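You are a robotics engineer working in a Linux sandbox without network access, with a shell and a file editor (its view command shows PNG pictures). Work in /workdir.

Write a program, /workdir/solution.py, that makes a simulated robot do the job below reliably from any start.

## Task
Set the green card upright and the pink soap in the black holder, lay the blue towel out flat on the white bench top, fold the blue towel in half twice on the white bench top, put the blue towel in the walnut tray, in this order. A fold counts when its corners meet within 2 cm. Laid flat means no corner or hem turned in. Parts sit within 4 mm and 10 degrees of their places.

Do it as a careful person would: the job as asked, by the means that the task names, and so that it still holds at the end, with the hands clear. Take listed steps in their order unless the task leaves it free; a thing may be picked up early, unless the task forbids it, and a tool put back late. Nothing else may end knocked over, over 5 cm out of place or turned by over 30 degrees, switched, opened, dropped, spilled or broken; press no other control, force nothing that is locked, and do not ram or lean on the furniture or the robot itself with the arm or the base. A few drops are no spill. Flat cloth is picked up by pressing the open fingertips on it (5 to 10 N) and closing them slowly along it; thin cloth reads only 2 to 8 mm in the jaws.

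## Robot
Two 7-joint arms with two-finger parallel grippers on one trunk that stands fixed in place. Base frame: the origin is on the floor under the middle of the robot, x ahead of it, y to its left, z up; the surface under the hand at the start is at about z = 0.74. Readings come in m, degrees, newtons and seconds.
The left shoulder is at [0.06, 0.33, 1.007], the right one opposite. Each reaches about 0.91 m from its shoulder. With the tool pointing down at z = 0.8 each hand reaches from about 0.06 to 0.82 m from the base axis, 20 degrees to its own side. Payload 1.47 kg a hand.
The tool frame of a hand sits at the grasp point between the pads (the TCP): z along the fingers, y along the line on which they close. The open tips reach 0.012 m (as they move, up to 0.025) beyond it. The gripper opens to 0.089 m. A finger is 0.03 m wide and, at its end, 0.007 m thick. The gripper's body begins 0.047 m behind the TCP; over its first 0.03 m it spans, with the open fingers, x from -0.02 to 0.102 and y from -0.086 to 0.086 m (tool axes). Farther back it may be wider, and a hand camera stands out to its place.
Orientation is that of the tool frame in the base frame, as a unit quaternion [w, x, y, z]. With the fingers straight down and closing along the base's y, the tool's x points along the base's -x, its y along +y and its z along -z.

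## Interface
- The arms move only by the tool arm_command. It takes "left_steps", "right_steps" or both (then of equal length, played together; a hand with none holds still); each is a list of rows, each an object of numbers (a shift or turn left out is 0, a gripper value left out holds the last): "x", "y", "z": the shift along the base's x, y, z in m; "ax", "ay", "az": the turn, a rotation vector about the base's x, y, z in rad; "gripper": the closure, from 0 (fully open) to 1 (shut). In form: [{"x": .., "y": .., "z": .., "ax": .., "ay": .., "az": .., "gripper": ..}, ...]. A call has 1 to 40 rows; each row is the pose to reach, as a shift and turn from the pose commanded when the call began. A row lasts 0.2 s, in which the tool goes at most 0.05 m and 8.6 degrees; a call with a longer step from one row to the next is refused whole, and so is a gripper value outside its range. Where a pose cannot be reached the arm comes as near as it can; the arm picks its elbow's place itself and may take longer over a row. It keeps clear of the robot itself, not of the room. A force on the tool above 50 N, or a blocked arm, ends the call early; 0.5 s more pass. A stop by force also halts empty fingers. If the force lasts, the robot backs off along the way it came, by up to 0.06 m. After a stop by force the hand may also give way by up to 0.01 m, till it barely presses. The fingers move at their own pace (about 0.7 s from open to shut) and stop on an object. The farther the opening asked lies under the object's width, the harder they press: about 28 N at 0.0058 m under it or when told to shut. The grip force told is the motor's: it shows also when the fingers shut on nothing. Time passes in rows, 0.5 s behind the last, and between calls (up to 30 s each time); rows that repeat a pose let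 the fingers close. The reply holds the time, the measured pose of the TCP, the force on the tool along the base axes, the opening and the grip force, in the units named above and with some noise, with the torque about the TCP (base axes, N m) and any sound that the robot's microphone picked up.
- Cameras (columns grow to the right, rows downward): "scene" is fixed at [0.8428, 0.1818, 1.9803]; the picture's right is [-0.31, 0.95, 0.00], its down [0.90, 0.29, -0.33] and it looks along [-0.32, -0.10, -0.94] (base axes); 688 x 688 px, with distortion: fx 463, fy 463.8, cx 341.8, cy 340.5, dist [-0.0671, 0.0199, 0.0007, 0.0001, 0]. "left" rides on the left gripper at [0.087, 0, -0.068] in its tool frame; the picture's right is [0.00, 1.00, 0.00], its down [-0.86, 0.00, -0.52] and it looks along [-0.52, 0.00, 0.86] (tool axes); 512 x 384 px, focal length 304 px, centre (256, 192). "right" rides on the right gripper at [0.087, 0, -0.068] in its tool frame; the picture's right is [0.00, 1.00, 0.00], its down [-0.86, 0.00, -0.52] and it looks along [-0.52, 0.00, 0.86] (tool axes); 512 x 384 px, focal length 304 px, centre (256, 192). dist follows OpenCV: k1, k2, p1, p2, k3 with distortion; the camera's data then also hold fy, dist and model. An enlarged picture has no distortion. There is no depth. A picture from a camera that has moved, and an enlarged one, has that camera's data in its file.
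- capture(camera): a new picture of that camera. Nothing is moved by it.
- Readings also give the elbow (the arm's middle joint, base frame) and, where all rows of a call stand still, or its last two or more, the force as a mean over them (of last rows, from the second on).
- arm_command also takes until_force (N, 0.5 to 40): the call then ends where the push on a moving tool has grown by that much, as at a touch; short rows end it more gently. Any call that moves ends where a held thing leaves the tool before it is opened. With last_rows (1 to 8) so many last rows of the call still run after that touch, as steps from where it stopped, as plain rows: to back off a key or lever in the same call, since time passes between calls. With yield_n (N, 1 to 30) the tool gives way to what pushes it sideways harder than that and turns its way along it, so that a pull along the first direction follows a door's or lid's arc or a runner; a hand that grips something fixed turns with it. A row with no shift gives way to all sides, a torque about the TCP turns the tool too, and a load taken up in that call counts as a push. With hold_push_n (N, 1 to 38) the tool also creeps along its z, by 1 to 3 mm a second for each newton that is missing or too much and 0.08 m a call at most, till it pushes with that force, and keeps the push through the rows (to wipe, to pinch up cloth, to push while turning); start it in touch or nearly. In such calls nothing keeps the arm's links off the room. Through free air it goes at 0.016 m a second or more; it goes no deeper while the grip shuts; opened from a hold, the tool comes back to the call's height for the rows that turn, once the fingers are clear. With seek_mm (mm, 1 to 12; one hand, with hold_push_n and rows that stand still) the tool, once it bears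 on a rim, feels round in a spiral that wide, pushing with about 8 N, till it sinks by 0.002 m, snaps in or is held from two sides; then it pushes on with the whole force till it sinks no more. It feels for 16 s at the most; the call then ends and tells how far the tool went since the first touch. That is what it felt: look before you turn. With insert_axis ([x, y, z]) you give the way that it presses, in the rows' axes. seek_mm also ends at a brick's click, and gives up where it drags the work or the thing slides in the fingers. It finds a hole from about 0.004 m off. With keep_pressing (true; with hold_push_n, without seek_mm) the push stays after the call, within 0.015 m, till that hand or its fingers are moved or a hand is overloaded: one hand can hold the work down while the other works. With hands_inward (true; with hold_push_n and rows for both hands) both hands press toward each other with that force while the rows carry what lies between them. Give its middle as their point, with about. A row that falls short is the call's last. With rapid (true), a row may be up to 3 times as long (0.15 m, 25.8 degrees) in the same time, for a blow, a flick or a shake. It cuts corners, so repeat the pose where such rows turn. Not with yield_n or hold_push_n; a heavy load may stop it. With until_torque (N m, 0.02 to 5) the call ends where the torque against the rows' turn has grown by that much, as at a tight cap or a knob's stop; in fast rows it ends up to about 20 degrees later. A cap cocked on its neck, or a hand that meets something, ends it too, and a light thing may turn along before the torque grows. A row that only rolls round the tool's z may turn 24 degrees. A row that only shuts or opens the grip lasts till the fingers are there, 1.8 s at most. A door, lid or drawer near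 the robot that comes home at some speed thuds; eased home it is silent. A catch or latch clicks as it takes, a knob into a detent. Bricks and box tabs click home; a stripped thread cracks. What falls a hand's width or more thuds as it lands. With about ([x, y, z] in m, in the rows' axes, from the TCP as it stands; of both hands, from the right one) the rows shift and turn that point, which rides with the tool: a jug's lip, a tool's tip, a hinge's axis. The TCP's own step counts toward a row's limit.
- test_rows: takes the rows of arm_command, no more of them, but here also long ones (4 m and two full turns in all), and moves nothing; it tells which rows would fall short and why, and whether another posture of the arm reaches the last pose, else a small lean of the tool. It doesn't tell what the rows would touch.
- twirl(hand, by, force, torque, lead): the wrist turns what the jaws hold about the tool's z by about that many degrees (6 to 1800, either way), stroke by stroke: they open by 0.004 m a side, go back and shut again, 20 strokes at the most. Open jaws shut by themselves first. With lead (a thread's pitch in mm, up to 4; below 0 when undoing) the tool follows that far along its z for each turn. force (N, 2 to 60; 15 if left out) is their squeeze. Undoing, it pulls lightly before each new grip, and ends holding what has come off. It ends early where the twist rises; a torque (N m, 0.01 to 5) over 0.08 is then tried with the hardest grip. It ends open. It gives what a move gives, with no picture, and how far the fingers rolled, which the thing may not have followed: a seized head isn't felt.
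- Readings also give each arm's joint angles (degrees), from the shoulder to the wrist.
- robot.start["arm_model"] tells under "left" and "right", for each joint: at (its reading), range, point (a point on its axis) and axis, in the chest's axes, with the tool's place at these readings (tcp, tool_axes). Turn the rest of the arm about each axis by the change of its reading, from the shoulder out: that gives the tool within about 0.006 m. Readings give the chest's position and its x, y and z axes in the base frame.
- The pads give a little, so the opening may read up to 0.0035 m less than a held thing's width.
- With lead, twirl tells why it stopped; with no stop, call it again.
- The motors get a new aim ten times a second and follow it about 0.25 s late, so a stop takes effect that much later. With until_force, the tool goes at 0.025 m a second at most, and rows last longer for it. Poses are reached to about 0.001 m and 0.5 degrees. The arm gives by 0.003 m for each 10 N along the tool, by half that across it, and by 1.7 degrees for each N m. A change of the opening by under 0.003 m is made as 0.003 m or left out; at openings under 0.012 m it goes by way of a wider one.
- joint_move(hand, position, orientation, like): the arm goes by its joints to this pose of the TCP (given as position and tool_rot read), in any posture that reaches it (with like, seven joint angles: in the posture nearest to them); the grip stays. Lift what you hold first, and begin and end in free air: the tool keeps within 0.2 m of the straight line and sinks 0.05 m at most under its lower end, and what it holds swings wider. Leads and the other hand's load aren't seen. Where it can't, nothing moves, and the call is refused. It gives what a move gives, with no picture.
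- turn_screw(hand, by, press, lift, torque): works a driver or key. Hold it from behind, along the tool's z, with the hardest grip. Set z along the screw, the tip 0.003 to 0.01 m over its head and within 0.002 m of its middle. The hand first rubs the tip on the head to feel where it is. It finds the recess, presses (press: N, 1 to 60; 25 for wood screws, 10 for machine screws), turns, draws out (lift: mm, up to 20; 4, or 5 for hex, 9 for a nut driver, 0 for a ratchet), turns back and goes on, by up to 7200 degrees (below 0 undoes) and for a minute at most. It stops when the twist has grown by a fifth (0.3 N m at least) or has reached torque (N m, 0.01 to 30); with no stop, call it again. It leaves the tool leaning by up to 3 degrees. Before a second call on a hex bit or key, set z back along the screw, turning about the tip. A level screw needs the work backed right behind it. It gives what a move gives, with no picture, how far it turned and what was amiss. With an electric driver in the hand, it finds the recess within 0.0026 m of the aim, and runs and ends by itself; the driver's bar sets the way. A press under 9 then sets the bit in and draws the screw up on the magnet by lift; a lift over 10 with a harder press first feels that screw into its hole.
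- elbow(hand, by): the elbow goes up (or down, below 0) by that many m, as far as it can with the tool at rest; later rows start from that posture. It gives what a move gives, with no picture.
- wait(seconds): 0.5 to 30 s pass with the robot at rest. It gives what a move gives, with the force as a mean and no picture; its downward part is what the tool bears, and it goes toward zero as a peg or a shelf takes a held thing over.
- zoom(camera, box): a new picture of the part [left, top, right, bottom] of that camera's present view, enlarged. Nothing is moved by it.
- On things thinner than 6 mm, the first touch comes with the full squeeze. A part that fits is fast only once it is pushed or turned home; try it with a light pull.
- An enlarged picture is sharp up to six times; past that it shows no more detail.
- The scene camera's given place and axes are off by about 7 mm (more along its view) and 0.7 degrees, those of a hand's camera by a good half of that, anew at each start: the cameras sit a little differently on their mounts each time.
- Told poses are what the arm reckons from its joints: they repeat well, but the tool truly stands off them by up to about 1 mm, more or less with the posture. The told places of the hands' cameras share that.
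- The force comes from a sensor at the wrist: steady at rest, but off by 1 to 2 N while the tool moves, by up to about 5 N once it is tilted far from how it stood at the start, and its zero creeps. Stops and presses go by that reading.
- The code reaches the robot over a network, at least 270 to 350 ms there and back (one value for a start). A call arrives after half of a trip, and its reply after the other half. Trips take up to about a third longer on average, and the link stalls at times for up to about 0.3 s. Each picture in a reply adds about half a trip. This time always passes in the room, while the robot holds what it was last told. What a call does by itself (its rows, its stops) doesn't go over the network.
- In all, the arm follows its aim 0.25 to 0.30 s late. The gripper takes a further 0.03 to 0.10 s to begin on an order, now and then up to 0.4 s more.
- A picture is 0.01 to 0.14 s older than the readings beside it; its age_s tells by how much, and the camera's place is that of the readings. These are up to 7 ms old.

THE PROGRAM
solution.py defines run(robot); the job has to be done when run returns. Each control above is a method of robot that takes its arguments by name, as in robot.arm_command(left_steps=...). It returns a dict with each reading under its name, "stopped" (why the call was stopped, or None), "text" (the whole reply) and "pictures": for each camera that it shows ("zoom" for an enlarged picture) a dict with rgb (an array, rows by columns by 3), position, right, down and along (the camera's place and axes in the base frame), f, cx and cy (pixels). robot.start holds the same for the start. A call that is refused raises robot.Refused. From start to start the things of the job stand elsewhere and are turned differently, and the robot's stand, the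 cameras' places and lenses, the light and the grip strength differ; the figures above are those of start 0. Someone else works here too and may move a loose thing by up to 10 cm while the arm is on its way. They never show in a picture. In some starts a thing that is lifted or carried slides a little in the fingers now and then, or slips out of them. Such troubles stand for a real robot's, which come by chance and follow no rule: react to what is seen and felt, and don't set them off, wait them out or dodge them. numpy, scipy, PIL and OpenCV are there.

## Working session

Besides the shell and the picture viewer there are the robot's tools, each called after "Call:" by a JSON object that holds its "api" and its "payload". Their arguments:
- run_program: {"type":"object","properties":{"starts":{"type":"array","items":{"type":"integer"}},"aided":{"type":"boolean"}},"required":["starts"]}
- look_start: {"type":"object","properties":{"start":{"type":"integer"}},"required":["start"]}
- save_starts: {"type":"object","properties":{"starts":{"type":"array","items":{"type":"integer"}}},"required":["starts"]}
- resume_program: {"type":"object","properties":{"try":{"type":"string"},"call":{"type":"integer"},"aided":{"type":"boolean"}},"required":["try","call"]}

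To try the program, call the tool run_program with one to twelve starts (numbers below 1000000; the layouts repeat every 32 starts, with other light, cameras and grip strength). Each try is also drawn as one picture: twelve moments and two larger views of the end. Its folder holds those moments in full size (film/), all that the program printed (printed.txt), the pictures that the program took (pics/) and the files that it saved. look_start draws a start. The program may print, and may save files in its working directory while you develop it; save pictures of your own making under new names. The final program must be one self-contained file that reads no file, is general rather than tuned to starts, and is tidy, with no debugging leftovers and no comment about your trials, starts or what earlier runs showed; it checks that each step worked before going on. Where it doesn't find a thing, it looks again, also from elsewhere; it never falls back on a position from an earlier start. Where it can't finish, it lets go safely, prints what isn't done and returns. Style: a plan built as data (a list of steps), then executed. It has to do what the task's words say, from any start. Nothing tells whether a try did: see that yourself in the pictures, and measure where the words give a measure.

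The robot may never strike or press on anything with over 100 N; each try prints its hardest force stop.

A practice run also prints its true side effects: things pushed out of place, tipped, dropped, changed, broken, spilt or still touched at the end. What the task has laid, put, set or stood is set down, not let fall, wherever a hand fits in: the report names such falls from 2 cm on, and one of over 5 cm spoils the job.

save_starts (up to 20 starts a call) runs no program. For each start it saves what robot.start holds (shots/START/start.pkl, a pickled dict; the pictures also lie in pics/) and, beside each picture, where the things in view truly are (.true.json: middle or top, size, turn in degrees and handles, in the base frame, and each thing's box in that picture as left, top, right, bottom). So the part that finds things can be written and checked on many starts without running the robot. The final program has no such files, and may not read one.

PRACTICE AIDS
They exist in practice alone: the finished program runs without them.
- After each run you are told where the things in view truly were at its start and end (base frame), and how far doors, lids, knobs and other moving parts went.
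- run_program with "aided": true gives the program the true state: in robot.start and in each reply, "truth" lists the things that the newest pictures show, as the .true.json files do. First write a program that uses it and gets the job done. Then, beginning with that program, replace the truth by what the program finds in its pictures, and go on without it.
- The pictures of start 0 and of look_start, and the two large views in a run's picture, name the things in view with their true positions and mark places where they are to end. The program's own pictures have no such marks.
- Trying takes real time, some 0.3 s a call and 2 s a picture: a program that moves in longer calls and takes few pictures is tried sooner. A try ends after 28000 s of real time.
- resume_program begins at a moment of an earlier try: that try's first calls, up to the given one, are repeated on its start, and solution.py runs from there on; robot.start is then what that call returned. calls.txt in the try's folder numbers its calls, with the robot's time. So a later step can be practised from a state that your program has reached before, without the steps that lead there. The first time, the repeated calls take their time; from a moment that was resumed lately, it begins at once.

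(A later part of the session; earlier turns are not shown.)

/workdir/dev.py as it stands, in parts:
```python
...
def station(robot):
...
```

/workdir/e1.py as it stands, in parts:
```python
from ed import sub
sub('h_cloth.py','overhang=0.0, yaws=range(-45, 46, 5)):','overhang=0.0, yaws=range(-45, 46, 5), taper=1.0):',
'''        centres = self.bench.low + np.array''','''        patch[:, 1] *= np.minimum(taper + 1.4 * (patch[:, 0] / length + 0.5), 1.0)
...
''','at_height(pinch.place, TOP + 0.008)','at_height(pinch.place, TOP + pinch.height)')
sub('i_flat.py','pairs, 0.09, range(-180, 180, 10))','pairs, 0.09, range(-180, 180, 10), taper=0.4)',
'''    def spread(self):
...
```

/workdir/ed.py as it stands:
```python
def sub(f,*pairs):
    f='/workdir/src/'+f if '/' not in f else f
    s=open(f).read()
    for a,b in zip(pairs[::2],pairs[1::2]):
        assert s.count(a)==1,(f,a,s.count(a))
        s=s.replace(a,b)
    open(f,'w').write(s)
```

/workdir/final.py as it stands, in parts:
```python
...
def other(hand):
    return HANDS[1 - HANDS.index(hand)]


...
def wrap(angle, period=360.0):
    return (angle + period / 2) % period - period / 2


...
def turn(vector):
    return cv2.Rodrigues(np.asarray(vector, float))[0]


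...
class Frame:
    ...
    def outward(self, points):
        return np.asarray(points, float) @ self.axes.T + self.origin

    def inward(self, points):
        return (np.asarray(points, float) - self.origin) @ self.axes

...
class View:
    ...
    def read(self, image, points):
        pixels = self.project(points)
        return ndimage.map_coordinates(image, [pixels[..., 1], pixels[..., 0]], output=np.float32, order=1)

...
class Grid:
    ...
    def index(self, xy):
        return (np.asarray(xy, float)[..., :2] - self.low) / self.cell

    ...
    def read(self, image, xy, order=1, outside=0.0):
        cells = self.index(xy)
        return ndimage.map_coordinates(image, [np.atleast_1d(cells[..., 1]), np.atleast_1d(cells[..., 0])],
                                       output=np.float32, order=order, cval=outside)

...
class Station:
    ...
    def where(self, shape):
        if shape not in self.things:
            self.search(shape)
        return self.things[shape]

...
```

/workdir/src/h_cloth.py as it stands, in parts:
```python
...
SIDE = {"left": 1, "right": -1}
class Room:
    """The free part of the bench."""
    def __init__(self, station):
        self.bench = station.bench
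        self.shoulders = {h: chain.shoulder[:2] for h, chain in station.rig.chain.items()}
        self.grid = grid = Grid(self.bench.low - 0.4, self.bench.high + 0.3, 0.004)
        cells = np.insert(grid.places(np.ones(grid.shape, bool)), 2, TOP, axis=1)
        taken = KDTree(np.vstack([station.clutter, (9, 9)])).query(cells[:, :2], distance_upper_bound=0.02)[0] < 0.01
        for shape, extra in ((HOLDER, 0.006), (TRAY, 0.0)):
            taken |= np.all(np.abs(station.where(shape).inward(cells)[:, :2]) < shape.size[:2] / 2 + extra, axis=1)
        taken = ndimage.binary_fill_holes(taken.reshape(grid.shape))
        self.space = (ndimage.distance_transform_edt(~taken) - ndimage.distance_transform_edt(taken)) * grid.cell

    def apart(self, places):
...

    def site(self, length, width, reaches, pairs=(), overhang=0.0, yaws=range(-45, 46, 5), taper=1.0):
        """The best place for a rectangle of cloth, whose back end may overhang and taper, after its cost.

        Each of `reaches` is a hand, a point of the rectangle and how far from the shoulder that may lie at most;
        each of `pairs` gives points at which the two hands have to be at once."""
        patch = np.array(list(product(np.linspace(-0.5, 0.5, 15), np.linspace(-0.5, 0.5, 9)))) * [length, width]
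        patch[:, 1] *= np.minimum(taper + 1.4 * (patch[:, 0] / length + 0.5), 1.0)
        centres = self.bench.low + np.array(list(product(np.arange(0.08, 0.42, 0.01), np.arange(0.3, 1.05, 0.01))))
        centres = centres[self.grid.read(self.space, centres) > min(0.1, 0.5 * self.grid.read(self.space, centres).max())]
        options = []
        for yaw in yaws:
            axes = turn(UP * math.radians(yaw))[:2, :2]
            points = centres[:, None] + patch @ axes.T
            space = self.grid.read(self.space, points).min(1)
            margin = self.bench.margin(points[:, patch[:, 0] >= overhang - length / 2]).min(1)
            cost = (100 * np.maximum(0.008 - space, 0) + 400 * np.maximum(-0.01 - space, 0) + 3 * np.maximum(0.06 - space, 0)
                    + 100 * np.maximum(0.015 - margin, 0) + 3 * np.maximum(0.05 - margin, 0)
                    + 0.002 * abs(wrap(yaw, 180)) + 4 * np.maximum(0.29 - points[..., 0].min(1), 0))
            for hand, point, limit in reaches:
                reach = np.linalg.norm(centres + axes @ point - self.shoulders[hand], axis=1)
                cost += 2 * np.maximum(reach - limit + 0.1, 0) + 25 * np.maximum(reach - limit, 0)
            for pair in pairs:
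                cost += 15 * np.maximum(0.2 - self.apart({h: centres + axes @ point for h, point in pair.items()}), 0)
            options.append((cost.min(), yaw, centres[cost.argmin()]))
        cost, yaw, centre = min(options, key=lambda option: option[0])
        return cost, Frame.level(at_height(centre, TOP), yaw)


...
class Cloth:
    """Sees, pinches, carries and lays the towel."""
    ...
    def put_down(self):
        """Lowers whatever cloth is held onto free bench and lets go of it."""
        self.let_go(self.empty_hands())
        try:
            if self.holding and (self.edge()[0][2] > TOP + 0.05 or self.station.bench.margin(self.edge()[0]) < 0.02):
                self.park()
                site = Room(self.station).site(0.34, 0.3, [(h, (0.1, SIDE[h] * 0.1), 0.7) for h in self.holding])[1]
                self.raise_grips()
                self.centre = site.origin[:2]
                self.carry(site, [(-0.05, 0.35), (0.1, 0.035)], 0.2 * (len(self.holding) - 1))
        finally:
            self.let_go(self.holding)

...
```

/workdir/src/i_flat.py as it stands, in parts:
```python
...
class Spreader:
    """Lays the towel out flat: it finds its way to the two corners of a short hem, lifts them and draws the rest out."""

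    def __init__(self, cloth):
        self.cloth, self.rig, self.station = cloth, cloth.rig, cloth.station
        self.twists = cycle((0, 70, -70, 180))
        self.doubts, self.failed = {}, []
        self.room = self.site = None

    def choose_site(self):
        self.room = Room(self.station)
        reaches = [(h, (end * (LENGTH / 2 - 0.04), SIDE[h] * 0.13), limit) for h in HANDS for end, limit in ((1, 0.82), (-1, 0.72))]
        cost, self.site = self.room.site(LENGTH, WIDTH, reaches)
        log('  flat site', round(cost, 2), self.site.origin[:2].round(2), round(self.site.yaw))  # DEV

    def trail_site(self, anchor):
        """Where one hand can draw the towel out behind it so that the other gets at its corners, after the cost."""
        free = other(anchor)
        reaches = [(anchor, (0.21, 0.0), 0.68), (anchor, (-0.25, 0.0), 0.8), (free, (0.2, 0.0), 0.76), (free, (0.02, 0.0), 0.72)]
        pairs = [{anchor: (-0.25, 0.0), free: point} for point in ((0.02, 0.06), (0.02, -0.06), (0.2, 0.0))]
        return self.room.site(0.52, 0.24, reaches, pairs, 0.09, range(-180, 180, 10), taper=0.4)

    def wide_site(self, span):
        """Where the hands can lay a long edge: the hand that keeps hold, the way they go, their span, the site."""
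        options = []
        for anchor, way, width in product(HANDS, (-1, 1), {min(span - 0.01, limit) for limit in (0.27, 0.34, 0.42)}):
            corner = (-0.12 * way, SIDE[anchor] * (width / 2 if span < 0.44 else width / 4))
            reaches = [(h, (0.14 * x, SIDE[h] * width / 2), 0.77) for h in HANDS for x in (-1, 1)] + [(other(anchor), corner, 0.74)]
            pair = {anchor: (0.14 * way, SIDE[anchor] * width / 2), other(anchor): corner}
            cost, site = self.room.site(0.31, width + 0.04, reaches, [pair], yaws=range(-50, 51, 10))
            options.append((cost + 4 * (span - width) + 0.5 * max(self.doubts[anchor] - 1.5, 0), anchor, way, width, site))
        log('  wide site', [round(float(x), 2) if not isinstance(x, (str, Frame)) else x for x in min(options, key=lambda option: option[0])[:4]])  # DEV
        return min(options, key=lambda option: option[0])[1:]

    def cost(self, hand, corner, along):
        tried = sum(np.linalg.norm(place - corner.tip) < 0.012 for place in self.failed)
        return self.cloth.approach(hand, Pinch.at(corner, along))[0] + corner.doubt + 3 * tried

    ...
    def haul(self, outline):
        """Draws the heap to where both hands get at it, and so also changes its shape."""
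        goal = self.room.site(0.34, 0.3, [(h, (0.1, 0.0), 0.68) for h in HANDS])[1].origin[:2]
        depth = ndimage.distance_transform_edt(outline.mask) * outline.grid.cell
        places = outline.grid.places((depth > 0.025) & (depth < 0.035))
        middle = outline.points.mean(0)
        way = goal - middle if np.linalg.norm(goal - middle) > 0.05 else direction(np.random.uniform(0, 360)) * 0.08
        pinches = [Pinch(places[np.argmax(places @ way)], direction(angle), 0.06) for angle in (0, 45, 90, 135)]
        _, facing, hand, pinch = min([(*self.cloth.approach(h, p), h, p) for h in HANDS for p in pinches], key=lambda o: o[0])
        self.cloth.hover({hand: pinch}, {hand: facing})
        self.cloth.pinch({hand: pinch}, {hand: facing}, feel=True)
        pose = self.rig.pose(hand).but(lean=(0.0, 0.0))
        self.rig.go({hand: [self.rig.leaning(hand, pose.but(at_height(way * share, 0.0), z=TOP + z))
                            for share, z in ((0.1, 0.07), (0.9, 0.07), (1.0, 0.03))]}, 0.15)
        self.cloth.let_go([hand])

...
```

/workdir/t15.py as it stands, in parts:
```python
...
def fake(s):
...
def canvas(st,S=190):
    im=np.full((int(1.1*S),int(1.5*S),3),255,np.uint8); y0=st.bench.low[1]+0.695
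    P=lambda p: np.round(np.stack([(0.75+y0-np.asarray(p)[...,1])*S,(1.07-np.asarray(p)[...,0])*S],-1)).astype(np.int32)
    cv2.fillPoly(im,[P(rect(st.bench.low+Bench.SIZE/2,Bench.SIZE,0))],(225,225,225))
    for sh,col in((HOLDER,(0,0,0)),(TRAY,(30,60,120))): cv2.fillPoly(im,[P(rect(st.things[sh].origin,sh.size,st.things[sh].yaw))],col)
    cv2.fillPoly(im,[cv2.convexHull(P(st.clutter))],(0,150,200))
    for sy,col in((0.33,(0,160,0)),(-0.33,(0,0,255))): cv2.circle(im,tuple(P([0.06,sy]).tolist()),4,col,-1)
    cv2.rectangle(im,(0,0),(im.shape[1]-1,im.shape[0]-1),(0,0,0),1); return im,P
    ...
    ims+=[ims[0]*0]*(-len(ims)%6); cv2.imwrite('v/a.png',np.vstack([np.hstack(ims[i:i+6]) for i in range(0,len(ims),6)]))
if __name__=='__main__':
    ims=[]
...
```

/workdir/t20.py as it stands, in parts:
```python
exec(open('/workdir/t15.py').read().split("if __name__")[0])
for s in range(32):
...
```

View /workdir/v/a.png

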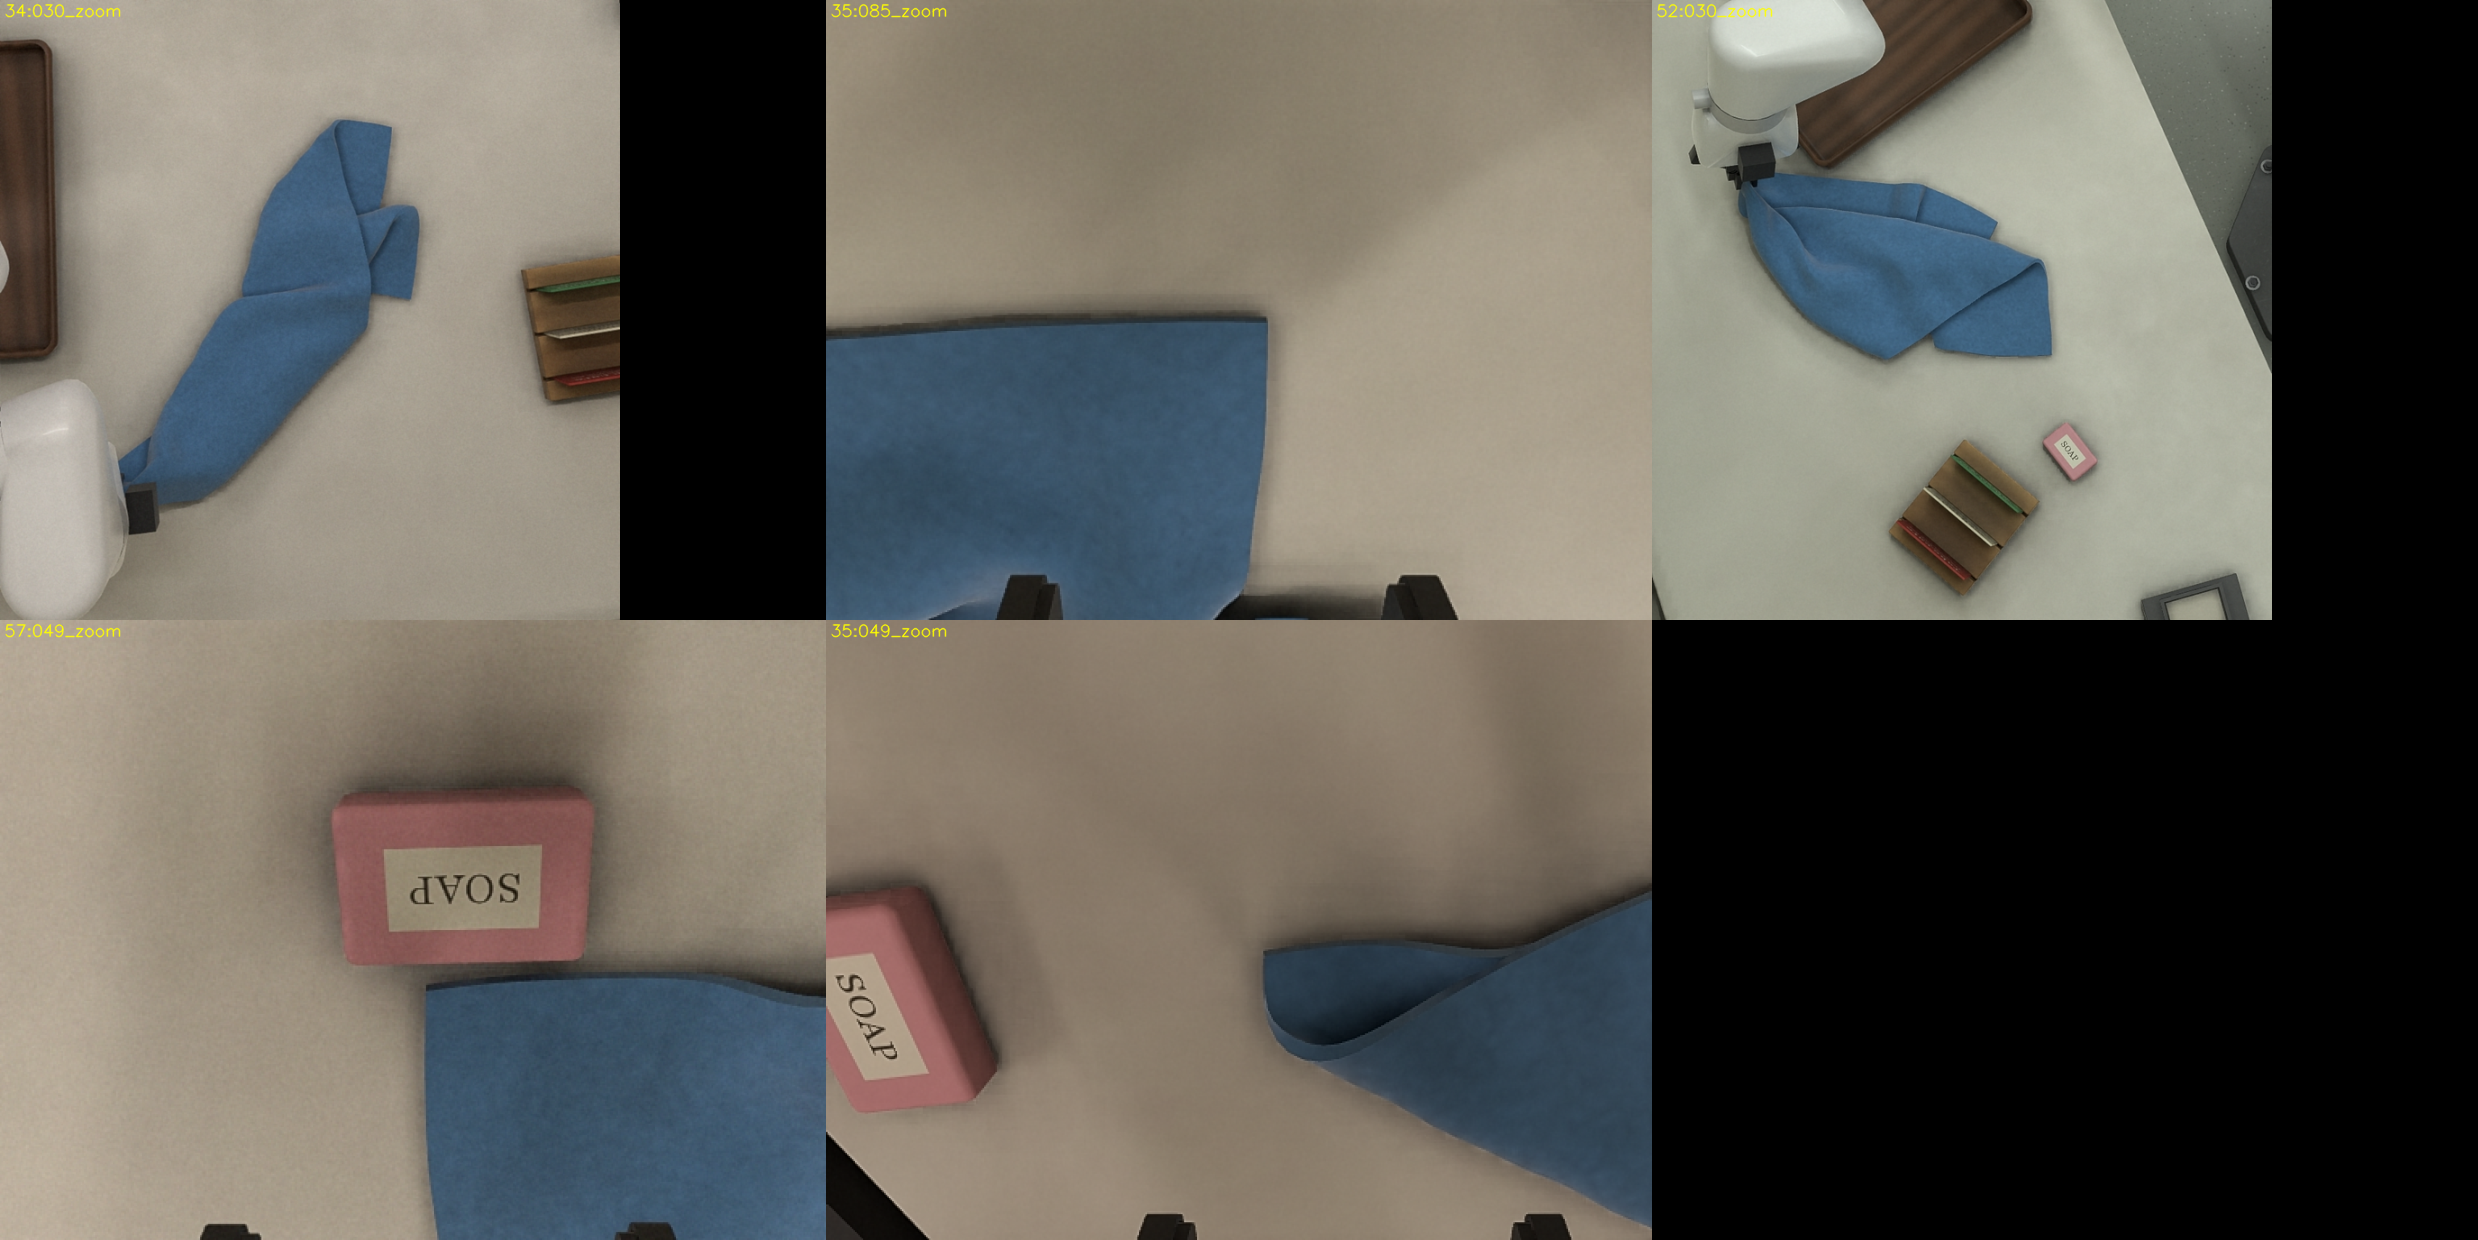

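```bash
cd /workdir && cp -r src src_v1 && cat ed.py && cat > e2.py <<'EOF'
from ed import sub
sub('h_cloth.py',
'''        taken = KDTree(np.vstack([station.clutter, (9, 9)])).query(cells[:, :2], distance_upper_bound=0.02)[0] < 0.01
        for shape, extra in ((HOLDER, 0.006), (TRAY, 0.0)):
            taken |= np.all(np.abs(station.where(shape).inward(cells)[:, :2]) < shape.size[:2] / 2 + extra, axis=1)
        taken = ndimage.binary_fill_holes(taken.reshape(grid.shape))
        self.space = (ndimage.distance_transform_edt(~taken) - ndimage.distance_transform_edt(taken)) * grid.cell
''',
'''        clutter = KDTree(np.vstack([station.clutter, (9, 9)])).query(cells[:, :2], distance_upper_bound=0.02)[0] < 0.01
        holder, tray = (np.all(np.abs(station.where(shape).inward(cells)[:, :2]) < shape.size[:2] / 2 + extra, axis=1)
                        for shape, extra in ((HOLDER, 0.006), (TRAY, 0.0)))
        self.space, self.headroom = self.distances(clutter | holder | tray), self.distances(clutter | holder)

    def distances(self, taken):
        taken = ndimage.binary_fill_holes(taken.reshape(self.grid.shape))
        return (ndimage.distance_transform_edt(~taken) - ndimage.distance_transform_edt(taken)) * self.grid.cell
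''',
'''    def site(self, length, width, reaches, pairs=(), overhang=0.0, yaws=range(-45, 46, 5), taper=1.0):
        """The best place for a rectangle of cloth, whose back end may overhang and taper, after its cost.

        Each of `reaches` is a hand, a point of the rectangle and how far from the shoulder that may lie at most;
        each of `pairs` gives points at which the two hands have to be at once."""
        patch = np.array(list(product(np.linspace(-0.5, 0.5, 15), np.linspace(-0.5, 0.5, 9)))) * [length, width]
        patch[:, 1] *= np.minimum(taper + 1.4 * (patch[:, 0] / length + 0.5), 1.0)
        centres = self.bench.low + np.array(list(product(np.arange(0.08, 0.42, 0.01), np.arange(0.3, 1.05, 0.01))))
        centres = centres[self.grid.read(self.space, centres) > min(0.1, 0.5 * self.grid.read(self.space, centres).max())]
        options = []
        for yaw in yaws:
            axes = turn(UP * math.radians(yaw))[:2, :2]
            points = centres[:, None] + patch @ axes.T
            space = self.grid.read(self.space, points).min(1)
            margin = self.bench.margin(points[:, patch[:, 0] >= overhang - length / 2]).min(1)
            cost = (100 * np.maximum(0.008 - space, 0) + 400 * np.maximum(-0.01 - space, 0) + 3 * np.maximum(0.06 - space, 0)
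                    + 100 * np.maximum(0.015 - margin, 0) + 3 * np.maximum(0.05 - margin, 0)
                    + 0.002 * abs(wrap(yaw, 180)) + 4 * np.maximum(0.29 - points[..., 0].min(1), 0))
''',
'''    def site(self, length, widths, reaches, pairs=(), yaws=range(-45, 46, 5), overhang=0.0, bare=None):
        """The best place for a patch of cloth with these widths along its length, after its cost.

        Each of `reaches` is a hand, a point of the patch and how far from the shoulder that may lie at most;
        each of `pairs` gives points at which the two hands have to be at once. The back end may overhang the bench.
        Where `bare` is given, only that point has to lie on the bare bench, and the rest may lie over the tray."""
        patch = np.array(list(product(np.linspace(-0.5, 0.5, 13), repeat=2)))
        patch *= np.column_stack([np.full(len(patch), length), np.interp(patch[:, 0], np.linspace(-0.5, 0.5, len(widths)), widths)])
        centres = self.bench.low + np.array(list(product(np.arange(0.08, 0.42, 0.01), np.arange(0.3, 1.05, 0.01))))
        centres = centres[self.grid.read(self.space, centres) > 0.4 * self.grid.read(self.space, centres).max()]
        options = []
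        for yaw in yaws:
            axes = turn(UP * math.radians(yaw))[:2, :2]
            points = centres[:, None] + patch @ axes.T
            space = self.grid.read(self.space, points).min(1)
            margin = self.bench.margin(points[:, patch[:, 0] >= overhang - length / 2]).min(1)
            cost = 3 * np.maximum(0.06 - space, 0) + 0.002 * abs(wrap(yaw, 180)) + 4 * np.maximum(0.29 - points[..., 0].min(1), 0)
            if bare is not None:
                space = np.minimum(self.grid.read(self.headroom, points).min(1) - 0.01,
                                   self.grid.read(self.space, centres + axes @ bare) - 0.06)
                margin = np.minimum(margin, self.bench.margin(centres + axes @ bare) - 0.05)
            cost += (100 * np.maximum(0.008 - space, 0) + 400 * np.maximum(-0.01 - space, 0)
                     + 100 * np.maximum(0.015 - margin, 0) + 3 * np.maximum(0.05 - margin, 0))
''',
'site(0.34, 0.3, [(h, (0.1, SIDE[h] * 0.1), 0.7)','site(0.34, [0.3], [(h, (0.1, SIDE[h] * 0.1), 0.7)')
sub('i_flat.py',
'self.room.site(LENGTH, WIDTH, reaches)','self.room.site(LENGTH, [WIDTH], reaches)',
'self.room.site(0.52, 0.24, reaches, pairs, 0.09, range(-180, 180, 10), taper=0.4)','self.room.site(0.52, [0.1, 0.24, 0.24], reaches, pairs, range(-180, 180, 10), 0.09)',
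'self.room.site(0.34, 0.3,','self.room.site(0.34, [0.3],')
s=open('src/i_flat.py').read()
a=s.index('    def wide_site'); b=s.index('    def cost')
s=s[:a]+'''    def wide_site(self, anchor, span):
        """Where the hands can lay a long hem or a diagonal so that the free hand then gets at the next corner, after the cost."""
        widths, options = [0.24 if span > self.LONG else span + 0.04, span + 0.04], []
        for way in (-1, 1):
            ends = [{h: (x, SIDE[h] * way * span / 2) for h in HANDS} for x in (-0.19, 0.13)]
            corner = (-0.1, SIDE[anchor] * way * (widths[0] / 2 - 0.02))
            reaches = [(h, end[h], limit) for h in HANDS for end, limit in zip(ends, (0.85, 0.8))] + [(other(anchor), corner, 0.77)]
            yaws = np.arange(-60, 61, 10) + 90 * (1 - way)
            options.append(self.room.site(0.29, widths, reaches, ends + [{**ends[1], other(anchor): corner}], yaws, bare=corner))
        return min(options, key=lambda option: option[0])

'''+s[b:]
s=s.replace('''    def __init__(self, cloth):
        self.cloth, self.rig, self.station = cloth, cloth.rig, cloth.station
''','''    SHORT, LONG = 0.31, 0.44   # the most that the grips on a short and on a long hem are apart

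    def __init__(self, cloth):
        self.cloth, self.rig, self.station = cloth, cloth.rig, cloth.station
''')
open('src/i_flat.py','w').write(s)
EOF
python3 e2.py && cat > t25.py <<'EOF'
exec(open('/workdir/t15.py').read().split("if __name__")[0])
span=float(sys.argv[1]); ims=[]
for s in range(32):
    st=fake(s); t=time.time(); S=Spreader(Cloth(st)); S.room=Room(st)
    im,P=canvas(st); txt=f'{s}'
    for h,col in(('left',(0,160,0)),('right',(0,0,255))):
        c,f=S.wide_site(h,span); txt+=' %.1f'%c; way=1 if abs(wrap(f.yaw))<90 else -1; b=0.12 if span>0.44 else span/2+0.02
        if c<6:
            cv2.polylines(im,[P(f.outward([(-0.145,b,0),(-0.145,-b,0),(0.145,-span/2-0.02,0),(0.145,span/2+0.02,0)]))],True,col,1,cv2.LINE_AA)
            cv2.circle(im,P(f.outward((0.13,SIDE[h]*way*span/2,0))).tolist(),4,col,-1); cv2.circle(im,P(f.outward((-0.1,SIDE[h]*way*(b-0.02),0))).tolist(),4,col,1)
    cv2.putText(im,txt+' t%.1f'%(time.time()-t),(2,12),0,0.45,(0,0,0),1); ims.append(im)
ims+=[ims[0]*0]*(-len(ims)%6); cv2.imwrite(sys.argv[2],np.vstack([np.hstack(ims[i:i+6]) for i in range(0,len(ims),6)]))
EOF
(python3 t25.py 0.48 v/a.png & python3 t25.py 0.40 v/b.png; wait)
```

```text
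def sub(f,*pairs):
    f='/workdir/src/'+f if '/' not in f else f
    s=open(f).read()
    for a,b in zip(pairs[::2],pairs[1::2]):
        assert s.count(a)==1,(f,a,s.count(a))
        s=s.replace(a,b)
    open(f,'w').write(s)
```

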